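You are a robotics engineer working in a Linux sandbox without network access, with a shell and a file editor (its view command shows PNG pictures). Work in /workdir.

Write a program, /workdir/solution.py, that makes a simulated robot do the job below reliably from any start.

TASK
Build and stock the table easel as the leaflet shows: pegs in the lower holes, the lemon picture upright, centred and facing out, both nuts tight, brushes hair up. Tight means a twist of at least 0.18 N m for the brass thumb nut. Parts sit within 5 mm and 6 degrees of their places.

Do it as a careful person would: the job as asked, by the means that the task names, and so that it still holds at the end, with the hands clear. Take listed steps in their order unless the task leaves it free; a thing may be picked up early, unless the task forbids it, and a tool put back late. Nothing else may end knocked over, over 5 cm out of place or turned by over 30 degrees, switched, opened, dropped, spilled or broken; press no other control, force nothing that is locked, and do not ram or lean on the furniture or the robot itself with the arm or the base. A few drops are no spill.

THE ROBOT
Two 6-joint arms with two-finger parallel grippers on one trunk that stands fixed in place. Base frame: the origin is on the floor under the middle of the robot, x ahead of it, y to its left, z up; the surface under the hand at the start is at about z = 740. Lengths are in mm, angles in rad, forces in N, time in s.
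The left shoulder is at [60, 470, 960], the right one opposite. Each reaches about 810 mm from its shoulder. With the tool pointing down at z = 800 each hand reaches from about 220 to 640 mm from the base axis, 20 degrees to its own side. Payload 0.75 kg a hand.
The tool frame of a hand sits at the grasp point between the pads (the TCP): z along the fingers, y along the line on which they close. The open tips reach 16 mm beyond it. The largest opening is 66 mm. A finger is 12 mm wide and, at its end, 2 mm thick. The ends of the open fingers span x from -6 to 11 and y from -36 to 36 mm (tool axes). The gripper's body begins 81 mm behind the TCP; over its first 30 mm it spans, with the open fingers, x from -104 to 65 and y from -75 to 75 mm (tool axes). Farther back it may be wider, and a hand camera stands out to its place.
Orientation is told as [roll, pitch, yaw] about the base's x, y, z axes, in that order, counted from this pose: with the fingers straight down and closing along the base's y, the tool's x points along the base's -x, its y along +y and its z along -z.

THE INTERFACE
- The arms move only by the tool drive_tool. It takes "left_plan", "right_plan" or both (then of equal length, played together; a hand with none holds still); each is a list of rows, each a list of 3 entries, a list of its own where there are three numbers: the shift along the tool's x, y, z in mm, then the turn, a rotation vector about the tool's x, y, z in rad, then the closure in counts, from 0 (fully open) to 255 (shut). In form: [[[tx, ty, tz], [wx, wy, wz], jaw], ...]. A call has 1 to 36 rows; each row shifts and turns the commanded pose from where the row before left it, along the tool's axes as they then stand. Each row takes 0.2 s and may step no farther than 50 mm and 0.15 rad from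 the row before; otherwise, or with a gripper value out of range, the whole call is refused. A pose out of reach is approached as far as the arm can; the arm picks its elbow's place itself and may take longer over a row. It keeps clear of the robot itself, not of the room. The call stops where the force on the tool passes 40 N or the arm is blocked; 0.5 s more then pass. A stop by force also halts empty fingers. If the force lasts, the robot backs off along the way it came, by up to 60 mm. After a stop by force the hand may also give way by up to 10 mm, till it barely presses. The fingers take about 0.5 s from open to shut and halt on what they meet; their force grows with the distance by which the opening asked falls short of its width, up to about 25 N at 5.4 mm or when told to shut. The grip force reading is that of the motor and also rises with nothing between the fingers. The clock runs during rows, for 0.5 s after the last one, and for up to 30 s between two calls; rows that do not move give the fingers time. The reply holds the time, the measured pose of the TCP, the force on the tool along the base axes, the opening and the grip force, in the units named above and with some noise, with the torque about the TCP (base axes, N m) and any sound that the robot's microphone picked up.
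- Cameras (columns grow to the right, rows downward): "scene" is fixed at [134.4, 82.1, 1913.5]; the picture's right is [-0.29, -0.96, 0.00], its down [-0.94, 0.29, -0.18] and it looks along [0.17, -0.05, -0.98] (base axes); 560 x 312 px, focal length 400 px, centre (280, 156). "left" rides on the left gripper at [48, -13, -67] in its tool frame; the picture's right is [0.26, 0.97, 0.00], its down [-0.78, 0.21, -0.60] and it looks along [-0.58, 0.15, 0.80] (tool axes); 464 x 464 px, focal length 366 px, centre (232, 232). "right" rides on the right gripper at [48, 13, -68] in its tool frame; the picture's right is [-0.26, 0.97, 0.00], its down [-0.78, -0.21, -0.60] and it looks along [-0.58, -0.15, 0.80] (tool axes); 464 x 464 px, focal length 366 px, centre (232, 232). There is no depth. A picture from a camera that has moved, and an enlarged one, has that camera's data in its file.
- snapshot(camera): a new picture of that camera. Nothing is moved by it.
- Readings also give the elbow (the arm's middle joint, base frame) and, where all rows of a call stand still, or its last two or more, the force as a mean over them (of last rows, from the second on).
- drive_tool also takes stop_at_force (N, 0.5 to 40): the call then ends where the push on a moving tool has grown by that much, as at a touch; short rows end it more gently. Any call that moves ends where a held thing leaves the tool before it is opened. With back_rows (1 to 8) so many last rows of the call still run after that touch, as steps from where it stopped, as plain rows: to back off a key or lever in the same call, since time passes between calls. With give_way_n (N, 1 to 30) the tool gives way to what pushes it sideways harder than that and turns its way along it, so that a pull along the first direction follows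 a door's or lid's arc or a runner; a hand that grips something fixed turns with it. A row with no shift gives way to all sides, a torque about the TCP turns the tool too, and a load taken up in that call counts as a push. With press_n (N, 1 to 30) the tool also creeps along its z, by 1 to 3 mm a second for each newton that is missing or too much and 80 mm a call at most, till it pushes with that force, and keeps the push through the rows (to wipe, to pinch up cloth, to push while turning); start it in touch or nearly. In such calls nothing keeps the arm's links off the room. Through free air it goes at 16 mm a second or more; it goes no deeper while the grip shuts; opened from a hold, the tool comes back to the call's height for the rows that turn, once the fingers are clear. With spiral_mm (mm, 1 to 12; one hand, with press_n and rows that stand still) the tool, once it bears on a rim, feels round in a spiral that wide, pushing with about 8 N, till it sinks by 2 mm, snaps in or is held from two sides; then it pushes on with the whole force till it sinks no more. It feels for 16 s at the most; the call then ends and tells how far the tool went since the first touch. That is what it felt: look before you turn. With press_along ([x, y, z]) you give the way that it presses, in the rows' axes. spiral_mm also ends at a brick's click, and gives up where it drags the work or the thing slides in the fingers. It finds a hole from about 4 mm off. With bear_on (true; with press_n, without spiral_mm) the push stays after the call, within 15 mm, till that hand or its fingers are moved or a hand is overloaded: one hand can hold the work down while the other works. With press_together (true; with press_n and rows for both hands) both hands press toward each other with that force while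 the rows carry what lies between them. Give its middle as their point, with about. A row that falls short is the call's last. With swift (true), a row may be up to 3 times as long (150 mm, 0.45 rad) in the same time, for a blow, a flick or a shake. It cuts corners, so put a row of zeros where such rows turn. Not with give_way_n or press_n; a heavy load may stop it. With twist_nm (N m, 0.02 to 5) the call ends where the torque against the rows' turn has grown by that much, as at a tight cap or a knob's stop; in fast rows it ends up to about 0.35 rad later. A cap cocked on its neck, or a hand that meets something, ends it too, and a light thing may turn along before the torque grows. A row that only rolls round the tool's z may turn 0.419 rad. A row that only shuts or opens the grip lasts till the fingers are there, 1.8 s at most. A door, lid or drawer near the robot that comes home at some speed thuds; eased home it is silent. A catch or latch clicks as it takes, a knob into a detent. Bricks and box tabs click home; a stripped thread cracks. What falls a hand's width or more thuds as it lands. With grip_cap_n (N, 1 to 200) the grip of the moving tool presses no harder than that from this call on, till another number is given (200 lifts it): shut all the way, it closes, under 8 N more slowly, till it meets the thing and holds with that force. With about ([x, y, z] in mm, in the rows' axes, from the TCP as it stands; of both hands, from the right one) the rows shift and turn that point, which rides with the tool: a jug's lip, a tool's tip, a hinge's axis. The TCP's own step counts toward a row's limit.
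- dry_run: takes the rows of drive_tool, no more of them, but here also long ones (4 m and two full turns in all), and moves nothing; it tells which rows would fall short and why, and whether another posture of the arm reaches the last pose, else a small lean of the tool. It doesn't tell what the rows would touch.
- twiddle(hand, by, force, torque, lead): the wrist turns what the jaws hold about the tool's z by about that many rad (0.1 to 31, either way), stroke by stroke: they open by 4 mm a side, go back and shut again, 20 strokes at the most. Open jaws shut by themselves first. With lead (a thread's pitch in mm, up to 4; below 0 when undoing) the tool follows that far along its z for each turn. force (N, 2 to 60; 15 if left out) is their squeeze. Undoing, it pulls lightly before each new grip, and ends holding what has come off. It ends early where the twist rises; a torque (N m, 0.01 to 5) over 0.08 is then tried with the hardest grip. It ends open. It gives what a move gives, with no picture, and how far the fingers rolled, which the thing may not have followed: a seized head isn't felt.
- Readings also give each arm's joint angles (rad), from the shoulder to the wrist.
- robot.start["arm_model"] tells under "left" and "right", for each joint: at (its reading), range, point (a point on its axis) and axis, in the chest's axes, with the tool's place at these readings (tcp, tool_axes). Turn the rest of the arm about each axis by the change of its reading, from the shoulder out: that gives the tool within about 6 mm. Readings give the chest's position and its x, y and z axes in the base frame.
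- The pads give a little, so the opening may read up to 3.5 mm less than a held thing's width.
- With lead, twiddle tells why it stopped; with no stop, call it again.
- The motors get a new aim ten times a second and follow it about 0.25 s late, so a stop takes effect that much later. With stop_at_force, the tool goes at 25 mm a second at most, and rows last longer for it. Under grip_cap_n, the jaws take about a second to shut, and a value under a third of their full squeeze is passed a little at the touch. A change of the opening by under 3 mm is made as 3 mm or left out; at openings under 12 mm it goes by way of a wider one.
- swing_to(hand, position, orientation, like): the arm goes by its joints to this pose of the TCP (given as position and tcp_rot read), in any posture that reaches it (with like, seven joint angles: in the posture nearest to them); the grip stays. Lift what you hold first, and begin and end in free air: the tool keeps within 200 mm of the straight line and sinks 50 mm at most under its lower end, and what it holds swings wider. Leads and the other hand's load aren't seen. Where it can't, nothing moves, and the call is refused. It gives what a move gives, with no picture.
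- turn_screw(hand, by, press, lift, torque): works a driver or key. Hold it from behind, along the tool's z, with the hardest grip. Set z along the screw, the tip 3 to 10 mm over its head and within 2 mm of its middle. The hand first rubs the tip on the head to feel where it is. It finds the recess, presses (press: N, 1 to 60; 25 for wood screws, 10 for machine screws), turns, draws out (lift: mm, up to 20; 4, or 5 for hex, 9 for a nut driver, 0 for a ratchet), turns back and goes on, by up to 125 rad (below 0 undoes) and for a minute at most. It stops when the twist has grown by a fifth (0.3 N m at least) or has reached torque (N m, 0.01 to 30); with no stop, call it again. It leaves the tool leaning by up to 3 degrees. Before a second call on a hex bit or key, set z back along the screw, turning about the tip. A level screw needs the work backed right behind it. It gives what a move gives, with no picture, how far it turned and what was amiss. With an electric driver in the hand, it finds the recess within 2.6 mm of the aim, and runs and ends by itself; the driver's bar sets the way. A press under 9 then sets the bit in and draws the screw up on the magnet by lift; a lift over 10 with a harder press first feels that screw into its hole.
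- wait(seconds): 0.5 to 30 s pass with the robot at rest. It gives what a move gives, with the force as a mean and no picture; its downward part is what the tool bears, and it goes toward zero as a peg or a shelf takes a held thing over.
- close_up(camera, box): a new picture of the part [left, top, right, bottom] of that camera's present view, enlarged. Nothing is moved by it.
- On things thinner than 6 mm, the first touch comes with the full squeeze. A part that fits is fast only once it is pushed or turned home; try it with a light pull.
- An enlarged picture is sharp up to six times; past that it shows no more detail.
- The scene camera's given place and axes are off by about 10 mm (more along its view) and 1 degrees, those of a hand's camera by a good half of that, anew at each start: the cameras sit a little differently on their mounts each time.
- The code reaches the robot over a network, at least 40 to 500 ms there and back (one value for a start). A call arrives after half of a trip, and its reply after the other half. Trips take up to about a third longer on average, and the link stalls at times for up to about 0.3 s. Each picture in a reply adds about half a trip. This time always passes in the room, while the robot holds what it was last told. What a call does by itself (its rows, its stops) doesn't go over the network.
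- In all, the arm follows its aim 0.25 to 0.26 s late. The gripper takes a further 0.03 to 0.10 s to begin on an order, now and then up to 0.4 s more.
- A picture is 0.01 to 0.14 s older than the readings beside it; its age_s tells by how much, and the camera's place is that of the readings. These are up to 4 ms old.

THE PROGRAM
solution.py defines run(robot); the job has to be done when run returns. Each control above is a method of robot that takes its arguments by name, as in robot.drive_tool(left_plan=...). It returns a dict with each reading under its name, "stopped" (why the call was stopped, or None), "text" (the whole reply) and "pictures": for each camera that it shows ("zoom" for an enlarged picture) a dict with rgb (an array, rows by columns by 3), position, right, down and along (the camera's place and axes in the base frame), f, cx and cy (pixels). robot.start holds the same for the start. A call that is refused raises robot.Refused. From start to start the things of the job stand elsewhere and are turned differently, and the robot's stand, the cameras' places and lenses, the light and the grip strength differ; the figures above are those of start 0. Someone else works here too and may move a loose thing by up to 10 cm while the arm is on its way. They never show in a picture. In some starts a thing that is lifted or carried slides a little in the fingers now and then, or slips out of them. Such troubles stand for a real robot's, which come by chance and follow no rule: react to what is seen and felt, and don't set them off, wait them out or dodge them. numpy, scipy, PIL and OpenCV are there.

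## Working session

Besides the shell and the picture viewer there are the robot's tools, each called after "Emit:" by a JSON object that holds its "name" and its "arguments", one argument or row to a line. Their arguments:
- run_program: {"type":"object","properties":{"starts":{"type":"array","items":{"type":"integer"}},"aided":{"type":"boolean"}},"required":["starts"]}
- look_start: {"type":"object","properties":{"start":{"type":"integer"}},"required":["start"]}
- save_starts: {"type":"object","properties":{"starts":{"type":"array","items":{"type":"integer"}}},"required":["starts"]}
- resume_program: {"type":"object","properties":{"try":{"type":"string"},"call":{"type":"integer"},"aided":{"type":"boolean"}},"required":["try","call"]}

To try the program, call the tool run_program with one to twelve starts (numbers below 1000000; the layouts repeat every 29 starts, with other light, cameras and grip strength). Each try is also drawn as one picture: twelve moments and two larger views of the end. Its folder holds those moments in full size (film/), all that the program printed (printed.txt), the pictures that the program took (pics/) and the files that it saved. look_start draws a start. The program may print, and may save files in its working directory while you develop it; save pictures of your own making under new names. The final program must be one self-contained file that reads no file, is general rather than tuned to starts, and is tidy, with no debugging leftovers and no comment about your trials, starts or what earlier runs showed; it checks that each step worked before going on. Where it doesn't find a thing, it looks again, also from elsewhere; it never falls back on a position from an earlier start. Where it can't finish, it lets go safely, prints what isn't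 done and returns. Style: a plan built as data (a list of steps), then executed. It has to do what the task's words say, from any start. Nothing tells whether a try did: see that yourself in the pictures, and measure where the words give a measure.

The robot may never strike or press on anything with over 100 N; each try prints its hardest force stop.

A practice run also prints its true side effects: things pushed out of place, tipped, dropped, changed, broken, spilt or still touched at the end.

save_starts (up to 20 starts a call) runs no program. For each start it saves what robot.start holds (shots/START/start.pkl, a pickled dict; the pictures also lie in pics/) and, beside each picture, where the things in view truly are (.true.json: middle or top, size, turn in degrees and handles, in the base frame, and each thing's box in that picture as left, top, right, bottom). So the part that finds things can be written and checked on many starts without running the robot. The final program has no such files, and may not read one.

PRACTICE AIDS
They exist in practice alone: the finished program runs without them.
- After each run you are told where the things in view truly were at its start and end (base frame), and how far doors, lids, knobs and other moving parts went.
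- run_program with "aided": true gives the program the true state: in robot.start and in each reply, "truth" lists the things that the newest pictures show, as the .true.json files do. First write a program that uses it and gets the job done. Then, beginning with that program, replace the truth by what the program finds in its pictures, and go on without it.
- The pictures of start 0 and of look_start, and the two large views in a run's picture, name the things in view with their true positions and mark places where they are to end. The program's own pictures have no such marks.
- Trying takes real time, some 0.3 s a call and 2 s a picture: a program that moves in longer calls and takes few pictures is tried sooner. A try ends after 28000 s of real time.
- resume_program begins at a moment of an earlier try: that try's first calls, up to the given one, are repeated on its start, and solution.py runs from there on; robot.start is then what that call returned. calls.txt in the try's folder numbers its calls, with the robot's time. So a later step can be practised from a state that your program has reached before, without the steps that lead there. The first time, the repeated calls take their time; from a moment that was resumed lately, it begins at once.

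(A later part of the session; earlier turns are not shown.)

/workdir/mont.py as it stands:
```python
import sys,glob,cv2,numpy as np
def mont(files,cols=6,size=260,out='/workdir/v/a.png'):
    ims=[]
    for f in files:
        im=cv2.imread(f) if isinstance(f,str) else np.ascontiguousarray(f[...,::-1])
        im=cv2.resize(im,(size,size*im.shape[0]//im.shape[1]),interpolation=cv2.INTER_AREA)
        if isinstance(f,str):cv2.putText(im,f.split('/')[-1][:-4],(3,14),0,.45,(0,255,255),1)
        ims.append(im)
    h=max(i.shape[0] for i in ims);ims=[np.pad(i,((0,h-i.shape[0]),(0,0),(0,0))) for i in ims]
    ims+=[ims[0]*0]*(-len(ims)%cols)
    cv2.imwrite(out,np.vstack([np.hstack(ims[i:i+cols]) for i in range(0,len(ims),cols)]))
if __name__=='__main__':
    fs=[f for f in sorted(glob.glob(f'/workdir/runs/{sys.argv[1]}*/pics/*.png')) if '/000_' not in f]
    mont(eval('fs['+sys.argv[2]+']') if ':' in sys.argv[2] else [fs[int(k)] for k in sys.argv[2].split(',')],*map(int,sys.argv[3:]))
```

Emit:
{"name": "run_program", "arguments": {
  "starts": [0,2,3,5,7,8,9,11,12,13,17,19],
  "aided": true
}}

```text
start 0: the program ran to its end; ended at 631 s after 237 calls; force stops 0; side effects: none; picture: runs/036_start0/film.png
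truly, at the start (base frame, mm): easel upright middle [400.0, 275.0, 747.0], turned -90.0 degrees; ledge peg middle [596.0, -169.0, 763.0], turned 23.0 degrees; easel upright middle [408.0, 334.0, 747.0], turned -88.0 degrees; ledge peg middle [471.0, -458.0, 763.0], turned -23.0 degrees; canvas ledge middle [369.0, 493.0, 750.0], turned 29.0 degrees; small lemon canvas middle [517.0, -252.0, 811.0], turned -82.0 degrees; canvas clamp middle [360.0, -188.0, 750.0], turned 2.0 degrees; easel head rail middle [394.0, 390.0, 747.0], turned 0.0 degrees; teal water cup middle [292.0, -23.0, 768.0], turned 88.0 degrees; little yellow pot middle [317.0, 138.0, 760.0], turned 114.0 degrees; little green pot middle [300.0, -276.0, 760.0], turned 164.0 degrees; short red brush middle [420.0, -382.0, 819.0], turned -79.0 degrees; short blue brush middle [412.0, -342.0, 819.0], turned -79.0 degrees; brass thumb nut middle [249.0, 67.0, 748.0], turned -99.0 degrees; brass thumb nut middle [299.0, -487.0, 748.0], turned -147.0 degrees; easel base middle [464.0, 50.0, 767.0], turned -90.0 degrees
truly, at the end (base frame, mm): easel upright middle [466.0, 235.0, 747.0], turned -90.0 degrees; ledge peg middle [596.0, -169.0, 763.0], turned 23.0 degrees; easel upright middle [492.0, 28.0, 889.0], turned -90.0 degrees; ledge peg middle [471.0, -458.0, 763.0], turned -23.0 degrees; canvas ledge middle [369.0, 493.0, 750.0], turned 29.0 degrees; small lemon canvas middle [517.0, -252.0, 811.0], turned -82.0 degrees; canvas clamp middle [360.0, -188.0, 750.0], turned 2.0 degrees; easel head rail middle [394.0, 390.0, 747.0], turned 0.0 degrees; teal water cup middle [292.0, -23.0, 768.0], turned 88.0 degrees; little yellow pot middle [317.0, 138.0, 760.0], turned 114.0 degrees; little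 green pot middle [300.0, -276.0, 760.0], turned 164.0 degrees; short red brush middle [420.0, -382.0, 819.0], turned -79.0 degrees; short blue brush middle [412.0, -342.0, 819.0], turned -79.0 degrees; brass thumb nut middle [249.0, 67.0, 748.0], turned -99.0 degrees; brass thumb nut middle [299.0, -487.0, 748.0], turned -147.0 degrees
upright 2: the upright 2 was not grasped well
upright 2: the upright 2 is not where it was
upright 2: the upright 2 could not be got hold of
upright 2: the upright 2 could not be got hold of
upright 2: the upright 2 could not be got hold of
upright 2: the upright 2 could not be got hold of
GAVE UP the upright 2 could not be put in its place

start 2: the program ran to its end; ended at 3218 s after 1417 calls; force stops 0; side effects: none; picture: runs/036_start2/film.png
truly, at the start (base frame, mm): easel upright middle [429.0, 322.0, 747.0], turned -86.0 degrees; ledge peg middle [504.0, -401.0, 763.0], turned 162.0 degrees; easel upright middle [434.0, 373.0, 747.0], turned -89.0 degrees; ledge peg middle [369.0, -394.0, 763.0], turned 0.0 degrees; canvas ledge middle [454.0, 450.0, 750.0], turned 7.0 degrees; small lemon canvas middle [701.0, -142.0, 811.0], turned -54.0 degrees; canvas clamp middle [385.0, -131.0, 750.0], turned -3.0 degrees; easel head rail middle [547.0, 597.0, 747.0], turned -158.0 degrees; teal water cup middle [304.0, -241.0, 768.0], turned -91.0 degrees; little yellow pot middle [297.0, 2.0, 760.0], turned 87.0 degrees; little green pot middle [378.0, -228.0, 760.0], turned -163.0 degrees; short red brush middle [462.0, -323.0, 819.0], turned -94.0 degrees; short blue brush middle [464.0, -283.0, 819.0], turned -94.0 degrees; brass thumb nut middle [551.0, -269.0, 748.0], turned -65.0 degrees; brass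 thumb nut middle [719.0, -286.0, 748.0], turned 15.0 degrees; peg holder middle [466.0, -263.0, 752.0], turned -94.0 degrees
truly, at the end (base frame, mm): easel upright middle [542.0, 81.0, 889.0], turned -90.0 degrees; ledge peg middle [516.0, 81.0, 816.0], turned -97.0 degrees; easel upright middle [542.0, 220.0, 889.0], turned -90.0 degrees; ledge peg middle [516.0, 220.0, 816.0], turned 92.0 degrees; canvas ledge middle [522.0, 150.0, 832.0], turned -90.0 degrees; small lemon canvas middle [529.0, 150.0, 901.0], turned -90.0 degrees; canvas clamp middle [548.0, 150.0, 966.0], turned -90.0 degrees; easel head rail middle [563.0, 150.0, 998.0], turned 90.0 degrees; teal water cup middle [516.0, -25.0, 788.0], turned -9.0 degrees; little yellow pot middle [461.0, 0.0, 780.0], turned 78.0 degrees; little green pot middle [462.0, -49.0, 780.0], turned -130.0 degrees; short red brush middle [569.0, 1.0, 835.0], turned -80.0 degrees; short blue brush middle [569.0, -50.0, 835.0], turned -131.0 degrees; brass thumb nut middle [564.0, 81.0, 1013.0], turned 87.0 degrees; brass thumb nut middle [564.0, 220.0, 1013.0], turned 178.0 degrees
nut 1: the nut 1 is not where it was

start 3: the program ran to its end; ended at 1892 s after 968 calls; force stops 0; side effects: none; picture: runs/036_start3/film.png
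truly, at the start (base frame, mm): easel upright middle [420.0, 325.0, 747.0], turned -92.0 degrees; ledge peg middle [475.0, -390.0, 763.0], turned -39.0 degrees; easel upright middle [452.0, 371.0, 747.0], turned -89.0 degrees; ledge peg middle [376.0, 67.0, 763.0], turned -140.0 degrees; canvas ledge middle [464.0, 555.0, 750.0], turned -173.0 degrees; small lemon canvas middle [703.0, -208.0, 811.0], turned -87.0 degrees; canvas clamp middle [406.0, -127.0, 750.0], turned 1.0 degrees; easel head rail middle [461.0, 462.0, 747.0], turned -168.0 degrees; teal water cup middle [318.0, -356.0, 768.0], turned 56.0 degrees; little yellow pot middle [393.0, -63.0, 760.0], turned 85.0 degrees; little green pot middle [315.0, 167.0, 760.0], turned 75.0 degrees; short red brush middle [492.0, -329.0, 819.0], turned -86.0 degrees; short blue brush middle [489.0, -289.0, 819.0], turned -86.0 degrees; brass thumb nut middle [575.0, -387.0, 748.0], turned 165.0 degrees; brass thumb nut middle [347.0, -250.0, 748.0], turned -168.0 degrees; easel base middle [514.0, 100.0, 767.0], turned -90.0 degrees
truly, at the end (base frame, mm): easel upright middle [542.0, 220.0, 889.0], turned -90.0 degrees; easel upright middle [542.0, 80.0, 889.0], turned -90.0 degrees; ledge peg middle [516.0, 221.0, 816.0], turned 87.0 degrees; canvas ledge middle [522.0, 151.0, 832.0], turned -90.0 degrees; small lemon canvas middle [529.0, 150.0, 901.0], turned -90.0 degrees; canvas clamp middle [548.0, 150.0, 965.0], turned -90.0 degrees; easel head rail middle [562.0, 151.0, 998.0], turned 90.0 degrees; teal water cup middle [318.0, -356.0, 768.0], turned 56.0 degrees; little yellow pot middle [393.0, -63.0, 760.0], turned 85.0 degrees; little green pot middle [315.0, 167.0, 760.0], turned 75.0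 degrees; short red brush middle [492.0, -329.0, 819.0], turned -86.0 degrees; short blue brush middle [489.0, -289.0, 819.0], turned -86.0 degrees; brass thumb nut middle [564.0, 80.0, 1013.0], turned -173.0 degrees; brass thumb nut middle [406.0, 18.0, 748.0], turned 106.0 degrees
canvas: the canvas is not where it was
canvas: the canvas is not where it was
canvas: the canvas is not where it was
clamp: the left arm was stopped in row 9 (left hand): the held thing left the tool; the commanded pose is now the measured one
the clamp has slipped out of the hand
nut 2: the left arm was stopped in row 8 (left hand): the held thing left the tool; the commanded pose is now the measured one
the nut 2 has slipped out of the hand
nut 2: the nut 2 could not be got hold of
nut 2: the nut 2 could not be got hold of
nut 2: the nut 2 could not be got hold of
nut 2: the nut 2 could not be got hold of
nut 2: the nut 2 could not be got hold of
GAVE UP the nut 2 could not be put in its place

start 5: the program ran to its end; ended at 662 s after 309 calls; force stops 0; side effects: none; picture: runs/036_start5/film.png
truly, at the start (base frame, mm): easel upright middle [496.0, 383.0, 747.0], turned -93.0 degrees; ledge peg middle [424.0, 6.0, 763.0], turned 119.0 degrees; easel upright middle [539.0, 442.0, 747.0], turned -87.0 degrees; ledge peg middle [412.0, -224.0, 763.0], turned -23.0 degrees; canvas ledge middle [428.0, 641.0, 750.0], turned 38.0 degrees; small lemon canvas middle [630.0, -140.0, 811.0], turned -96.0 degrees; canvas clamp middle [428.0, -79.0, 750.0], turned 3.0 degrees; easel head rail middle [583.0, 492.0, 747.0], turned -1.0 degrees; teal water cup middle [328.0, -239.0, 768.0], turned 106.0 degrees; little yellow pot middle [402.0, -377.0, 760.0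], turned 81.0 degrees; little green pot middle [381.0, 66.0, 760.0], turned -73.0 degrees; short red brush middle [482.0, -285.0, 819.0], turned -109.0 degrees; short blue brush middle [495.0, -247.0, 819.0], turned -109.0 degrees; brass thumb nut middle [436.0, 80.0, 748.0], turned -62.0 degrees; brass thumb nut middle [461.0, -367.0, 748.0], turned 128.0 degrees; peg holder middle [502.0, -228.0, 752.0], turned -109.0 degrees
truly, at the end (base frame, mm): easel upright middle [592.0, 270.0, 889.0], turned -90.0 degrees; ledge peg middle [566.0, 130.0, 816.0], turned 29.0 degrees; easel upright middle [592.0, 130.0, 889.0], turned -90.0 degrees; ledge peg middle [566.0, 271.0, 816.0], turned -88.0 degrees; canvas ledge middle [393.0, 274.0, 750.0], turned -112.0 degrees; small lemon canvas middle [630.0, -140.0, 811.0], turned -96.0 degrees; canvas clamp middle [428.0, -79.0, 750.0], turned 3.0 degrees; easel head rail middle [583.0, 492.0, 747.0], turned -1.0 degrees; teal water cup middle [328.0, -239.0, 768.0], turned 106.0 degrees; little yellow pot middle [402.0, -377.0, 760.0], turned 81.0 degrees; little green pot middle [381.0, 66.0, 760.0], turned -73.0 degrees; short red brush middle [482.0, -285.0, 819.0], turned -109.0 degrees; short blue brush middle [495.0, -247.0, 819.0], turned -109.0 degrees; brass thumb nut middle [436.0, 80.0, 748.0], turned -62.0 degrees; brass thumb nut middle [461.0, -367.0, 748.0], turned 128.0 degrees
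ledge: the left arm does not reach there
ledge: the left arm does not reach there
ledge: the left arm does not reach there
ledge: the left arm does not reach there
ledge: the left arm does not reach there
ledge: the left arm does not reach there
GAVE UP the ledge could not be put in its place

start 7: the program ran to its end; ended at 1297 s after 697 calls; force stops 0; side effects: none; picture: runs/036_start7/film.png
truly, at the start (base frame, mm): easel upright middle [417.0, 273.0, 747.0], turned -82.0 degrees; ledge peg middle [658.0, -323.0, 763.0], turned -146.0 degrees; easel upright middle [452.0, 337.0, 747.0], turned -89.0 degrees; ledge peg middle [413.0, -402.0, 763.0], turned -87.0 degrees; canvas ledge middle [490.0, 553.0, 750.0], turned -8.0 degrees; small lemon canvas middle [691.0, -140.0, 811.0], turned -73.0 degrees; canvas clamp middle [344.0, -231.0, 750.0], turned 125.0 degrees; easel head rail middle [388.0, 424.0, 747.0], turned 22.0 degrees; teal water cup middle [327.0, -476.0, 768.0], turned 72.0 degrees; little yellow pot middle [482.0, -402.0, 760.0], turned -24.0 degrees; little green pot middle [451.0, -491.0, 760.0], turned -27.0 degrees; short red brush middle [501.0, -339.0, 819.0], turned -85.0 degrees; short blue brush middle [498.0, -299.0, 819.0], turned -85.0 degrees; brass thumb nut middle [362.0, -62.0, 748.0], turned 141.0 degrees; brass thumb nut middle [353.0, -380.0, 748.0], turned -116.0 degrees; easel base middle [514.0, 50.0, 767.0], turned -90.0 degrees
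truly, at the end (base frame, mm): easel upright middle [543.0, 170.0, 889.0], turned -90.0 degrees; easel upright middle [542.0, 30.0, 889.0], turned -90.0 degrees; canvas ledge middle [523.0, 99.0, 832.0], turned -90.0 degrees; small lemon canvas middle [529.0, 99.0, 901.0], turned -90.0 degrees; canvas clamp middle [547.0, 100.0, 966.0], turned -90.0 degrees; easel head rail middle [561.0, 99.0, 999.0], turned -90.0 degrees; teal water cup middle [327.0, -476.0, 768.0], turned 72.0 degrees; little yellow pot middle [482.0, -402.0, 760.0], turned -24.0 degrees; little green pot middle [451.0, -491.0, 760.0], turned -27.0 degrees; short red brush middle [501.0, -339.0, 819.0], turned -85.0 degrees; short blue brush middle [498.0, -299.0, 819.0], turned -85.0 degrees; brass thumb nut middle [362.0, -62.0, 748.0], turned 141.0 degrees; brass thumb nut middle [335.0, -105.0, 748.0], turned 26.0 degrees
canvas: the canvas could not be got hold of
nut 1: the left arm was stopped in row 8 (left hand): the held thing left the tool; the commanded pose is now the measured one
the nut 1 has slipped out of the hand
nut 1: the nut 1 could not be got hold of
nut 1: the nut 1 could not be got hold of
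nut 1: the nut 1 could not be got hold of
nut 1: the nut 1 could not be got hold of
nut 1: the nut 1 could not be got hold of
GAVE UP the nut 1 could not be put in its place

start 8: the program ran to its end; ended at 4431 s after 1834 calls; force stops 0; side effects: none; picture: runs/036_start8/film.png
truly, at the start (base frame, mm): easel upright middle [478.0, 215.0, 747.0], turned -88.0 degrees; easel upright middle [455.0, 309.0, 747.0], turned -94.0 degrees; canvas ledge middle [493.0, 493.0, 750.0], turned -160.0 degrees; small lemon canvas middle [661.0, -322.0, 811.0], turned -94.0 degrees; canvas clamp middle [359.0, -50.0, 750.0], turned -106.0 degrees; easel head rail middle [493.0, 389.0, 747.0], turned -172.0 degrees; teal water cup middle [427.0, -527.0, 768.0], turned -164.0 degrees; little yellow pot middle [662.0, -193.0, 760.0], turned 160.0 degrees; little green pot middle [286.0, -226.0, 760.0], turned -76.0 degrees; short red brush middle [486.0, -411.0, 819.0], turned -74.0 degrees; short blue brush middle [475.0, -373.0, 819.0], turned -74.0 degrees; brass thumb nut middle [359.0, -513.0, 748.0], turned -119.0 degrees; brass thumb nut middle [328.0, -444.0, 748.0], turned 3.0 degrees; peg holder middle [470.0, -353.0, 752.0], turned -74.0 degrees; canvas holder middle [661.0, -322.0, 752.0], turned -94.0 degrees; easel base middle [514.0, 0.0, 767.0], turned -90.0 degrees
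truly, at the end (base frame, mm): easel upright middle [541.0, -19.0, 889.0], turned -90.0 degrees; ledge peg middle [516.0, 121.0, 815.0], turned 61.0 degrees; easel upright middle [541.0, 120.0, 889.0], turned -90.0 degrees; ledge peg middle [393.0, 37.0, 747.0], turned 168.0 degrees; canvas ledge middle [521.0, 50.0, 824.0], turned -91.0 degrees; small lemon canvas middle [526.0, 43.0, 892.0], turned -91.0 degrees; canvas clamp middle [545.0, 51.0, 958.0], turned -91.0 degrees; easel head rail middle [561.0, 50.0, 999.0], turned 90.0 degrees; teal water cup middle [427.0, -527.0, 768.0], turned -164.0 degrees; little yellow pot middle [662.0, -193.0, 760.0], turned 160.0 degrees; little green pot middle [286.0, -226.0, 760.0], turned -76.0 degrees; short red brush middle [486.0, -411.0, 819.0], turned -74.0 degrees; short blue brush middle [475.0, -373.0, 819.0], turned -74.0 degrees; brass thumb nut middle [562.0, 120.0, 1013.0], turned -91.0 degrees; brass thumb nut middle [562.0, -19.0, 1013.0], turned 109.0 degrees
nut 1: the nut 1 does not get tight
nut 1: the nut 1 does not get tight
nut 1: the nut 1 does not get tight
nut 1: the nut 1 does not get tight
nut 1: the nut 1 does not get tight
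canvas: the canvas is not seen on the easel
canvas: the canvas is not seen on the easel
canvas: the canvas is not seen on the easel
canvas: the canvas is not seen on the easel
canvas: the canvas is not seen on the easel
canvas: the canvas is not seen on the easel
GAVE UP the canvas could not be put in its place

start 9: the program ran to its end; ended at 2979 s after 1298 calls; force stops 0; side effects: none; picture: runs/036_start9/film.png
truly, at the start (base frame, mm): easel upright middle [461.0, 364.0, 747.0], turned -93.0 degrees; ledge peg middle [497.0, -73.0, 763.0], turned -120.0 degrees; easel upright middle [477.0, 420.0, 747.0], turned -90.0 degrees; canvas ledge middle [385.0, 648.0, 750.0], turned 144.0 degrees; small lemon canvas middle [635.0, -165.0, 811.0], turned -79.0 degrees; canvas clamp middle [371.0, -94.0, 750.0], turned 7.0 degrees; easel head rail middle [404.0, 490.0, 747.0], turned 175.0 degrees; teal water cup middle [385.0, -327.0, 768.0], turned -91.0 degrees; little yellow pot middle [608.0, -312.0, 760.0], turned 74.0 degrees; little green pot middle [336.0, -180.0, 760.0], turned -105.0 degrees; short red brush middle [482.0, -293.0, 819.0], turned -84.0 degrees; short blue brush middle [478.0, -253.0, 819.0], turned -84.0 degrees; brass thumb nut middle [328.0, -274.0, 748.0], turned 25.0 degrees; brass thumb nut middle [570.0, -56.0, 748.0], turned 22.0 degrees; peg holder middle [476.0, -233.0, 752.0], turned -84.0 degrees; easel base middle [514.0, 150.0, 767.0], turned -90.0 degrees
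truly, at the end (base frame, mm): easel upright middle [542.0, 270.0, 889.0], turned -90.0 degrees; easel upright middle [542.0, 130.0, 889.0], turned -90.0 degrees; ledge peg middle [516.0, 130.0, 816.0], turned 97.0 degrees; canvas ledge middle [522.0, 201.0, 832.0], turned -90.0 degrees; small lemon canvas middle [529.0, 202.0, 901.0], turned -90.0 degrees; canvas clamp middle [548.0, 200.0, 966.0], turned -90.0 degrees; easel head rail middle [562.0, 201.0, 998.0], turned -90.0 degrees; teal water cup middle [515.0, 25.0, 788.0], turned 22.0 degrees; little yellow pot middle [462.0, 51.0, 780.0], turned 87.0 degrees; little green pot middle [463.0, 1.0, 780.0], turned -163.0 degrees; short red brush middle [569.0, 51.0, 835.0], turned -77.0 degrees; short blue brush middle [478.0, -253.0, 819.0], turned -80.0 degrees; brass thumb nut middle [564.0, 270.0, 1013.0], turned 159.0 degrees; brass thumb nut middle [564.0, 130.0, 1013.0], turned 171.0 degrees; peg holder middle [476.0, -233.0, 752.0], turned -84.0 degrees; canvas holder middle [627.0, -167.0, 752.0], turned -78.0 degrees
cup: the cup does not go in
blue brush: the blue brush cannot be brought there as it is held
blue brush: the blue brush cannot be brought there as it is held
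blue brush: the blue brush cannot be brought there as it is held
blue brush: the blue brush cannot be brought there as it is held
blue brush: the blue brush cannot be brought there as it is held
blue brush: the blue brush cannot be brought there as it is held
GAVE UP the blue brush could not be put in its place
the blue brush cannot be brought there as it is held

start 11: the program ran to its end; ended at 1956 s after 918 calls; force stops 0; side effects: none; picture: runs/036_start11/film.png
truly, at the start (base frame, mm): easel upright middle [486.0, 279.0, 747.0], turned -86.0 degrees; ledge peg middle [455.0, -106.0, 763.0], turned -1.0 degrees; easel upright middle [498.0, 341.0, 747.0], turned -94.0 degrees; ledge peg middle [392.0, -511.0, 763.0], turned -162.0 degrees; canvas ledge middle [448.0, 477.0, 750.0], turned 162.0 degrees; small lemon canvas middle [744.0, -158.0, 811.0], turned -115.0 degrees; canvas clamp middle [393.0, 101.0, 750.0], turned -124.0 degrees; easel head rail middle [494.0, 390.0, 747.0], turned 0.0 degrees; teal water cup middle [589.0, -440.0, 768.0], turned -157.0 degrees; little yellow pot middle [389.0, -150.0, 760.0], turned -15.0 degrees; little green pot middle [449.0, -198.0, 760.0], turned -150.0 degrees; short red brush middle [542.0, -356.0, 819.0], turned -81.0 degrees; short blue brush middle [536.0, -317.0, 819.0], turned -81.0 degrees; brass thumb nut middle [444.0, -316.0, 748.0], turned -102.0 degrees; brass thumb nut middle [360.0, -218.0, 748.0], turned 135.0 degrees; easel base middle [564.0, 50.0, 767.0], turned -90.0 degrees
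truly, at the end (base frame, mm): easel upright middle [591.0, 30.0, 889.0], turned -90.0 degrees; easel upright middle [591.0, 170.0, 889.0], turned -90.0 degrees; canvas ledge middle [572.0, 99.0, 832.0], turned -90.0 degrees; small lemon canvas middle [578.0, 99.0, 901.0], turned -90.0 degrees; canvas clamp middle [596.0, 99.0, 966.0], turned -90.0 degrees; easel head rail middle [610.0, 99.0, 999.0], turned 90.0 degrees; teal water cup middle [589.0, -440.0, 768.0], turned -157.0 degrees; little yellow pot middle [389.0, -150.0, 760.0], turned -15.0 degrees; little green pot middle [449.0, -198.0, 760.0], turned -150.0 degrees
canvas: the right arm cannot go straight there
nut 1: the nut 1 is not where it was
nut 1: the nut 1 is not where it was
nut 1: the nut 1 is not where it was
nut 1: the nut 1 is not where it was
nut 1: the nut 1 is not where it was
nut 1: the nut 1 could not be got hold of
GAVE UP the nut 1 could not be put in its place

start 12: the program ran to its end; ended at 2760 s after 1178 calls; force stops 0; side effects: none; picture: runs/036_start12/film.png
truly, at the start (base frame, mm): easel upright middle [409.0, 181.0, 747.0], turned -93.0 degrees; ledge peg middle [339.0, -321.0, 763.0], turned 166.0 degrees; easel upright middle [389.0, 240.0, 747.0], turned -84.0 degrees; ledge peg middle [593.0, -109.0, 763.0], turned 64.0 degrees; canvas ledge middle [438.0, 421.0, 750.0], turned 25.0 degrees; small lemon canvas middle [562.0, -412.0, 811.0], turned -89.0 degrees; canvas clamp middle [324.0, 17.0, 750.0], turned -86.0 degrees; easel head rail middle [306.0, 314.0, 747.0], turned -3.0 degrees; teal water cup middle [324.0, -605.0, 768.0], turned -146.0 degrees; little yellow pot middle [331.0, -117.0, 760.0], turned 125.0 degrees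; little green pot middle [294.0, -437.0, 760.0], turned -28.0 degrees; short red brush middle [423.0, -394.0, 819.0], turned -84.0 degrees; short blue brush middle [419.0, -354.0, 819.0], turned -84.0 degrees; brass thumb nut middle [493.0, -368.0, 748.0], turned -25.0 degrees; brass thumb nut middle [301.0, -292.0, 748.0], turned 100.0 degrees; easel base middle [464.0, -50.0, 767.0], turned -90.0 degrees
truly, at the end (base frame, mm): easel upright middle [492.0, -69.0, 889.0], turned -90.0 degrees; ledge peg middle [466.0, 69.0, 816.0], turned 78.0 degrees; easel upright middle [492.0, 70.0, 889.0], turned -90.0 degrees; ledge peg middle [466.0, -70.0, 816.0], turned -119.0 degrees; canvas ledge middle [472.0, 0.0, 832.0], turned -90.0 degrees; small lemon canvas middle [479.0, 1.0, 901.0], turned -90.0 degrees; canvas clamp middle [498.0, 0.0, 965.0], turned -90.0 degrees; easel head rail middle [512.0, 0.0, 998.0], turned 90.0 degrees; teal water cup middle [465.0, -175.0, 788.0], turned -83.0 degrees; little yellow pot middle [413.0, -149.0, 780.0], turned 162.0 degrees; little green pot middle [413.0, -199.0, 780.0], turned 3.0 degrees; short red brush middle [519.0, -150.0, 835.0], turned -135.0 degrees; short blue brush middle [519.0, -200.0, 835.0], turned -89.0 degrees; brass thumb nut middle [514.0, -69.0, 1013.0], turned 82.0 degrees; brass thumb nut middle [514.0, 69.0, 1013.0], turned 52.0 degrees

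start 13: the program ran to its end; ended at 570 s after 246 calls; force stops 0; side effects: none; picture: runs/036_start13/film.png
truly, at the start (base frame, mm): easel upright middle [420.0, 315.0, 747.0], turned -91.0 degrees; ledge peg middle [503.0, -200.0, 747.0], turned -86.0 degrees; easel upright middle [404.0, 374.0, 747.0], turned -89.0 degrees; ledge peg middle [430.0, -419.0, 763.0], turned 130.0 degrees; canvas ledge middle [473.0, 569.0, 750.0], turned 161.0 degrees; small lemon canvas middle [570.0, -270.0, 811.0], turned -124.0 degrees; canvas clamp middle [417.0, -139.0, 750.0], turned -2.0 degrees; easel head rail middle [454.0, 451.0, 747.0], turned -6.0 degrees; teal water cup middle [309.0, -11.0, 768.0], turned -14.0 degrees; little yellow pot middle [358.0, -207.0, 760.0], turned 17.0 degrees; little green pot middle [405.0, 117.0, 760.0], turned 84.0 degrees; short red brush middle [444.0, -338.0, 819.0], turned -87.0 degrees; short blue brush middle [442.0, -298.0, 819.0], turned -87.0 degrees; brass thumb nut middle [328.0, 145.0, 748.0], turned -146.0 degrees; brass thumb nut middle [365.0, -385.0, 748.0], turned 68.0 degrees; peg holder middle [441.0, -278.0, 752.0], turned -87.0 degrees
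truly, at the end (base frame, mm): easel upright middle [420.0, 315.0, 747.0], turned -91.0 degrees; ledge peg middle [503.0, -200.0, 747.0], turned -86.0 degrees; easel upright middle [404.0, 374.0, 747.0], turned -89.0 degrees; canvas ledge middle [473.0, 569.0, 750.0], turned 161.0 degrees; small lemon canvas middle [570.0, -270.0, 811.0], turned -124.0 degrees; canvas clamp middle [417.0, -139.0, 750.0], turned -2.0 degrees; easel head rail middle [454.0, 451.0, 747.0], turned -6.0 degrees; teal water cup middle [309.0, -11.0, 768.0], turned -14.0 degrees; little yellow pot middle [358.0, -207.0, 760.0], turned 17.0 degrees; little green pot middle [405.0, 117.0, 760.0], turned 84.0 degrees; short red brush middle [444.0, -338.0, 819.0], turned -87.0 degrees; short blue brush middle [442.0, -298.0, 819.0], turned -87.0 degrees; brass thumb nut middle [328.0, 145.0, 748.0], turned -146.0 degrees; brass thumb nut middle [365.0, -385.0, 748.0], turned 68.0 degrees
GAVE UP not found: peg 2

start 17: the program ran to its end; ended at 926 s after 435 calls; force stops 0; side effects: none; picture: runs/036_start17/film.png
truly, at the start (base frame, mm): easel upright middle [391.0, 315.0, 747.0], turned -88.0 degrees; ledge peg middle [407.0, -149.0, 763.0], turned 118.0 degrees; easel upright middle [496.0, 388.0, 747.0], turned -94.0 degrees; ledge peg middle [341.0, -89.0, 763.0], turned -139.0 degrees; canvas ledge middle [544.0, 585.0, 750.0], turned 122.0 degrees; small lemon canvas middle [649.0, -216.0, 811.0], turned -55.0 degrees; canvas clamp middle [340.0, 123.0, 750.0], turned -68.0 degrees; easel head rail middle [505.0, 438.0, 747.0], turned 2.0 degrees; teal water cup middle [377.0, -273.0, 768.0], turned 81.0 degrees; little yellow pot middle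 [302.0, -360.0, 760.0], turned 54.0 degrees; little green pot middle [383.0, -15.0, 760.0], turned 129.0 degrees; short red brush middle [491.0, -343.0, 819.0], turned -80.0 degrees; short blue brush middle [484.0, -304.0, 819.0], turned -80.0 degrees; brass thumb nut middle [294.0, -29.0, 748.0], turned -8.0 degrees; brass thumb nut middle [319.0, -174.0, 748.0], turned 140.0 degrees; peg holder middle [481.0, -284.0, 752.0], turned -80.0 degrees
truly, at the end (base frame, mm): easel upright middle [542.0, 81.0, 889.0], turned -90.0 degrees; easel upright middle [542.0, 220.0, 889.0], turned -90.0 degrees; ledge peg middle [517.0, 220.0, 816.0], turned 89.0 degrees; canvas ledge middle [553.0, 571.0, 750.0], turned -36.0 degrees; small lemon canvas middle [649.0, -216.0, 811.0], turned -55.0 degrees; canvas clamp middle [340.0, 123.0, 750.0], turned -68.0 degrees; easel head rail middle [505.0, 438.0, 747.0], turned 2.0 degrees; teal water cup middle [377.0, -273.0, 768.0], turned 81.0 degrees; little yellow pot middle [302.0, -360.0, 760.0], turned 54.0 degrees; little green pot middle [383.0, -15.0, 760.0], turned 129.0 degrees; short red brush middle [491.0, -343.0, 819.0], turned -80.0 degrees; short blue brush middle [484.0, -304.0, 819.0], turned -80.0 degrees; brass thumb nut middle [294.0, -29.0, 748.0], turned -8.0 degrees; brass thumb nut middle [319.0, -174.0, 748.0], turned 140.0 degrees
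ledge: the ledge could not be got hold of
ledge: the ledge could not be got hold of
ledge: the ledge could not be got hold of
ledge: the ledge could not be got hold of
ledge: the ledge could not be got hold of
ledge: the ledge could not be got hold of
GAVE UP the ledge could not be put in its place

start 19: the program ran to its end; ended at 1249 s after 659 calls; force stops 0; side effects: none; picture: runs/036_start19/film.png
truly, at the start (base frame, mm): easel upright middle [437.0, 310.0, 747.0], turned -90.0 degrees; ledge peg middle [269.0, -369.0, 763.0], turned -96.0 degrees; easel upright middle [437.0, 374.0, 747.0], turned -86.0 degrees; canvas ledge middle [367.0, 578.0, 750.0], turned -93.0 degrees; small lemon canvas middle [558.0, -218.0, 811.0], turned -60.0 degrees; canvas clamp middle [385.0, -137.0, 750.0], turned -9.0 degrees; easel head rail middle [511.0, 474.0, 747.0], turned -20.0 degrees; teal water cup middle [337.0, -352.0, 768.0], turned -5.0 degrees; little yellow pot middle [301.0, -263.0, 760.0], turned -106.0 degrees; little green pot middle [744.0, -269.0, 760.0], turned 107.0 degrees; short red brush middle [447.0, -365.0, 819.0], turned -85.0 degrees; short blue brush middle [444.0, -326.0, 819.0], turned -85.0 degrees; brass thumb nut middle [354.0, -426.0, 748.0], turned 151.0 degrees; brass thumb nut middle [725.0, -198.0, 748.0], turned 157.0 degrees; peg holder middle [442.0, -306.0, 752.0], turned -85.0 degrees; canvas holder middle [558.0, -218.0, 752.0], turned -60.0 degrees
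truly, at the end (base frame, mm): easel upright middle [541.0, 220.0, 889.0], turned -90.0 degrees; easel upright middle [541.0, 80.0, 889.0], turned -90.0 degrees; canvas ledge middle [521.0, 150.0, 832.0], turned -90.0 degrees; small lemon canvas middle [527.0, 150.0, 901.0], turned -90.0 degrees; canvas clamp middle [545.0, 150.0, 966.0], turned -91.0 degrees; easel head rail middle [558.0, 150.0, 999.0], turned -90.0 degrees; teal water cup middle [337.0, -352.0, 768.0], turned -5.0 degrees; little yellow pot middle [301.0, -263.0, 760.0], turned -106.0 degrees; little green pot middle [744.0, -269.0, 760.0], turned 107.0 degrees; short red brush middle [447.0, -365.0, 819.0], turned -85.0 degrees; short blue brush middle [444.0, -326.0, 819.0], turned -85.0 degrees; brass thumb nut middle [354.0, -426.0, 748.0], turned 151.0 degrees; brass thumb nut middle [725.0, -198.0, 748.0], turned 157.0 degrees
rail: the left arm cannot go straight there
nut 1: the nut 1 could not be got hold of
nut 1: the nut 1 could not be got hold of
nut 1: the nut 1 could not be got hold of
nut 1: the nut 1 could not be got hold of
nut 1: the nut 1 could not be got hold of
nut 1: the nut 1 could not be got hold of
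GAVE UP the nut 1 could not be put in its place
```

```bash
cd /workdir; for s in 0 2 3 5 7 8 9 11 12 13 17 19; do tail -1 runs/036_start$s/log.txt; done; cat > lg.sh <<'E'
#!/bin/bash
# lg.sh RUN_startS lo hi [width]: log between calls
awk -v lo=$2 -v hi=$3 '{c=substr($1,2)+0; if(c>=lo&&c<=hi&&$0!~/CHECKPOINT|  found |   jolt /){$2="";print}}' runs/$1/log.txt | sed 's/-0\.00/0/g;s/0\.00/0/g' | cut -c1-${4:-170}
E
./lg.sh 036_start0 130 240
```

```text
c237 p94 END wall 1117 cpu 234
c1417 p501 END wall 4404 cpu 252
c968 p345 END wall 2965 cpu 213
c309 p121 END wall 1178 cpu 110
c697 p276 END wall 2208 cpu 199
c1834 p518 END wall 7558 cpu 240
c1298 p482 END wall 4045 cpu 258
c918 p353 END wall 2774 cpu 284
c1178 p457 END wall 3869 cpu 228
c246 p105 END wall 982 cpu 150
c435 p154 END wall 1506 cpu 160
c659 p282 END wall 2164 cpu 249
c133  missed ledge 0.51 0.90 0.01
c154  missed cup 0.44 1.00 0
c156  missed rail 0.65 1.00 0.01
c158  missed rail 0.66 1.00 0.01
c166  missed ledge 0.71 0.94 0.01
c172  missed base 0.28 1.00 0
c172  missed cup 0.46 0.57 0
c174  missed base 0.18 0.63 0.01
c174  missed canvas 0.57 0.65 0.05
c183  missed base 0.14 0.72 0
c185  missed base 0.16 0.97 0
c187  missed base 0.26 0.70 0
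c189  missed nut 1 0.33 1.00 0
c208  missed ledge 0.62 0.57 0
c215  TROUBLE the upright 2 could not be got hold of
c222  TROUBLE the upright 2 could not be got hold of
c229  TROUBLE the upright 2 could not be got hold of
c236  TROUBLE the upright 2 could not be got hold of
c236  GAVE UP the upright 2 could not be put in its place
c237  END wall 1117 cpu 234
```

```bash
cd /workdir; ./lg.sh 036_start0 88 132 | grep -v missed; echo ---3; ./lg.sh 036_start3 0 2000 | grep -n -B7 -A1 "TROUBLE the canvas" | grep -v missed | head -30; echo; ./lg.sh 036_start3 0 2000 | grep -B3 -A12 "STOP stopped" | grep -v missed| cut -c1-150
```

```text
c92  hover True 0.82 (-1.80 0.97 -0.03 0 0 -0.01)
c94  near False 0 (-1.80 0.97 -0.03 0 0 -0.01)
c98  at (5.53 4.11 11.21 -0.01 0.02 0)
c99  shut 0 22.00 (2.77 0.31 -0.69 0 0.01 0.01)
c101  TROUBLE the upright 2 was not grasped well
c101  take upright 2 left 2.29 lean 0 open 50 pad (5.25 0.08 129.95) along (-1.00 0 0) fitted
c104  hover False 0 False
c104  TROUBLE the upright 2 is not where it was
---3
163-c375  near True 0.83 (-2.02 1.67 12.76 -0.06 0.03 0)
164-c376  at (1.00 -0.11 0.60 0 0 0)
165-c377  shut 15.40 16.00 (-0.48 -2.08 1.01 0 0 -0.01)
166-c380  held True 0.74 15.40 (0.10 -3.63 1.64 -0.02 -0.83 -0.71)
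167-c381  take canvas right 3.54 lean 0 open 44.00 pad (0 -75.00 114.00) along (0 0.94 -0.34) fitted
169-c385  hover False 0.31 (0.01 0.02 -0.01 0 0 0)
170:c385  TROUBLE the canvas is not where it was
171-c386  take canvas right 3.54 lean 0 open 44.00 pad (0 -75.00 114.00) along (0 0.94 -0.34) fitted
173-c388  hover False 0.31 (0.01 0.01 0 0 0 0)
174:c388  TROUBLE the canvas is not where it was
175-c389  take canvas right 3.54 lean 0 open 44.00 pad (0 -75.00 114.00) along (0 0.94 -0.34) fitted
176-c391  hover True 0.59 (1.51 -5.68 2.68 0.10 -0.01 -0.01)
177:c391  TROUBLE the canvas is not where it was
178-c392  take canvas right 3.54 lean 0 open 44.00 pad (0 -75.00 114.00) along (0 0.94 -0.34) fitted

c473  near True 0.86 (-0.03 0.40 -0.08 0 0 0)
c476  at (-0.84 0.46 0.26 0 0 0.01)
c477  shut 48.30 49.00 (-1.03 2.11 0.01 -0.01 0 0)
c478  STOP stopped in row 9 (left hand): the held thing left the tool; the commanded pose is now the measured one
c479  TROUBLE the left arm was stopped in row 9 (left hand): the held thing left the tool; the commanded pose is now the measured one
c483  take clamp left 1.59 lean 0 open 66.00 pad (-8.50 28.00 13.00) along (0 -0.64 -0.77) fitted
c486  hover True 0.84 (-0.25 0.28 0.50 0 0 0)
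c488  near True 0.92 (-0.29 0.17 0.64 0 0 0)
c489  at (0.58 -0.48 -0.04 -0.01 0 0)
c490  shut 48.30 49.00 (0.09 -1.80 -0.04 0 0 0)
c492  held True 0.90 48.30 (0.72 -0.05 0.08 0.15 -0.09 -0.19)
c496  views 30 (0.97 0.98 0.99 1.02)
c501  watch lift 77.1 miss 3.74 (-2.20 0.64 -0.30 -0.10 1.24 0.95) [0.70 0.76 0.73 0.40] ++++
c502  align 1 30.34 1.24
c505  watch lift 31.2 miss 1.49 (-0.07 1.08 -0.30 0.58 0.06 -0.07) [0.89 0.90 0.84 0.40] +++
c507  align 2 32.13 0.70
--
c922  at (-0.33 1.02 0.10 0 0 0)
c923  shut 24.60 25.50 (-0.18 0.03 0.11 0 0 0)
c925  held True 0.83 24.60 (-0.05 0.22 0.42 0.72 1.29 -1.05)
c927  STOP stopped in row 8 (left hand): the held thing left the tool; the commanded pose is now the measured one
c928  TROUBLE the left arm was stopped in row 8 (left hand): the held thing left the tool; the commanded pose is now the measured one
c939  TROUBLE the nut 2 could not be got hold of
c946  TROUBLE the nut 2 could not be got hold of
c953  TROUBLE the nut 2 could not be got hold of
c960  TROUBLE the nut 2 could not be got hold of
c967  TROUBLE the nut 2 could not be got hold of
c967  GAVE UP the nut 2 could not be put in its place
c968  END wall 2965 cpu 213
```

```bash
cd /workdir; python3 - <<'E'
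from mont import mont
import glob
def last(s,k=-1):return sorted(glob.glob(f'runs/036_start{s}/ov_*.jpg'))[k]
def at(s,c):return min(glob.glob(f'runs/036_start{s}/ov_*.jpg'),key=lambda f:abs(int(f[-8:-4])-c))
import os
pics=lambda s,k:sorted(glob.glob(f'runs/036_start{s}/pics/*_[lr]*.png'),key=lambda f:int(os.path.basename(f).split('_')[0]))[k]
mont([pics(0,-1),pics(0,-8),pics(3,-1),pics(7,-1),at(3,385),at(3,391),last(11,-1),last(11,-2)],4,380)
E
./lg.sh 036_start11 860 920 | grep -v missed; grep -a "found" runs/036_start3/log.txt | tail -2;  grep -a "found" runs/036_start7/log.txt | tail -2; grep -a "found" runs/036_start0/log.txt | tail -4
```

```text
c861  hover True 0.49 (-0.58 -0.96 0.01 0 0 0)
c863  near True 0.76 (1.21 0.21 -0.55 -0.01 0.01 0)
c866  at (-0.03 0.90 0 0 0 0)
c867  shut 24.30 25.50 (1.43 0.14 0.39 0 0 0)
c869  held True 0.83 24.30 (0.69 -0.12 -0.13 0.14 1.25 -0.13)
c876  down (-2.16 0.93 0.14 0 0 0)
c879  left True 0.64 (1.10 0.35 0 0 0 0)
c880  take nut 1 right 0 lean 0 open 53.50 pad (0 0 13.00) along (0.15 0.15 -0.98) table
c883  hover True 0.62 (-0.04 -0.20 0.01 0 0 0)
c885  near True 0.59 (-0.03 -0.17 0.02 0 0 0)
c886  at (-0.05 0.96 -0.03 0 0 0)
c887  shut 24.30 25.50 (-0.62 0.92 0.18 0 0 0)
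c889  held True 0.51 24.30 (1.75 0.65 -2.11 1.10 -3.96 0.36)
c894  down (-1.54 -2.59 -2.36 -0.01 0 0)
c897  left True 0.58 (0.89 0.66 -0.02 0 0 0)
c898  take nut 1 right 0 lean 0 open 53.50 pad (0 0 13.00) along (0.15 0.15 -0.98) table
c901  hover True 0.50 (0.41 0.58 0.02 0 0 0)
c903  near True 0.58 (0.46 0.59 0.02 0 0 0)
c904  at (-1.10 0.34 -0.36 0 -0.01 0)
c905  shut 24.30 25.50 (-0.29 0.35 -0.35 0 0 0)
c907  held False 0.42 24.30 (-0.29 0 -0.35 0 -0.17 0)
c913  down (-1.28 -1.45 -2.64 -0.01 0.01 0)
c916  left True 0.61 (0.11 0.44 0 0 0 0)
c917  TROUBLE the nut 1 could not be got hold of
c917  GAVE UP the nut 1 could not be put in its place
c918  END wall 2774 cpu 284
c483 p214   found clamp (325.54 17.55 749.32)
c932 p345   found nut 2 (407.76 21.88 748.00)
c92 p38   found cup (329.07 -475.82 768.00)
c661 p276   found nut 1 (336.48 -103.81 747.45)
c43 p19   found leaflet (681.12 390.48 873.00)
c43 p19   found upright 1 (405.66 331.62 746.99)
c166 p74   found ledge (366.76 492.57 750.22)
c208 p94   found upright 2 (462.96 235.00 746.98)
```

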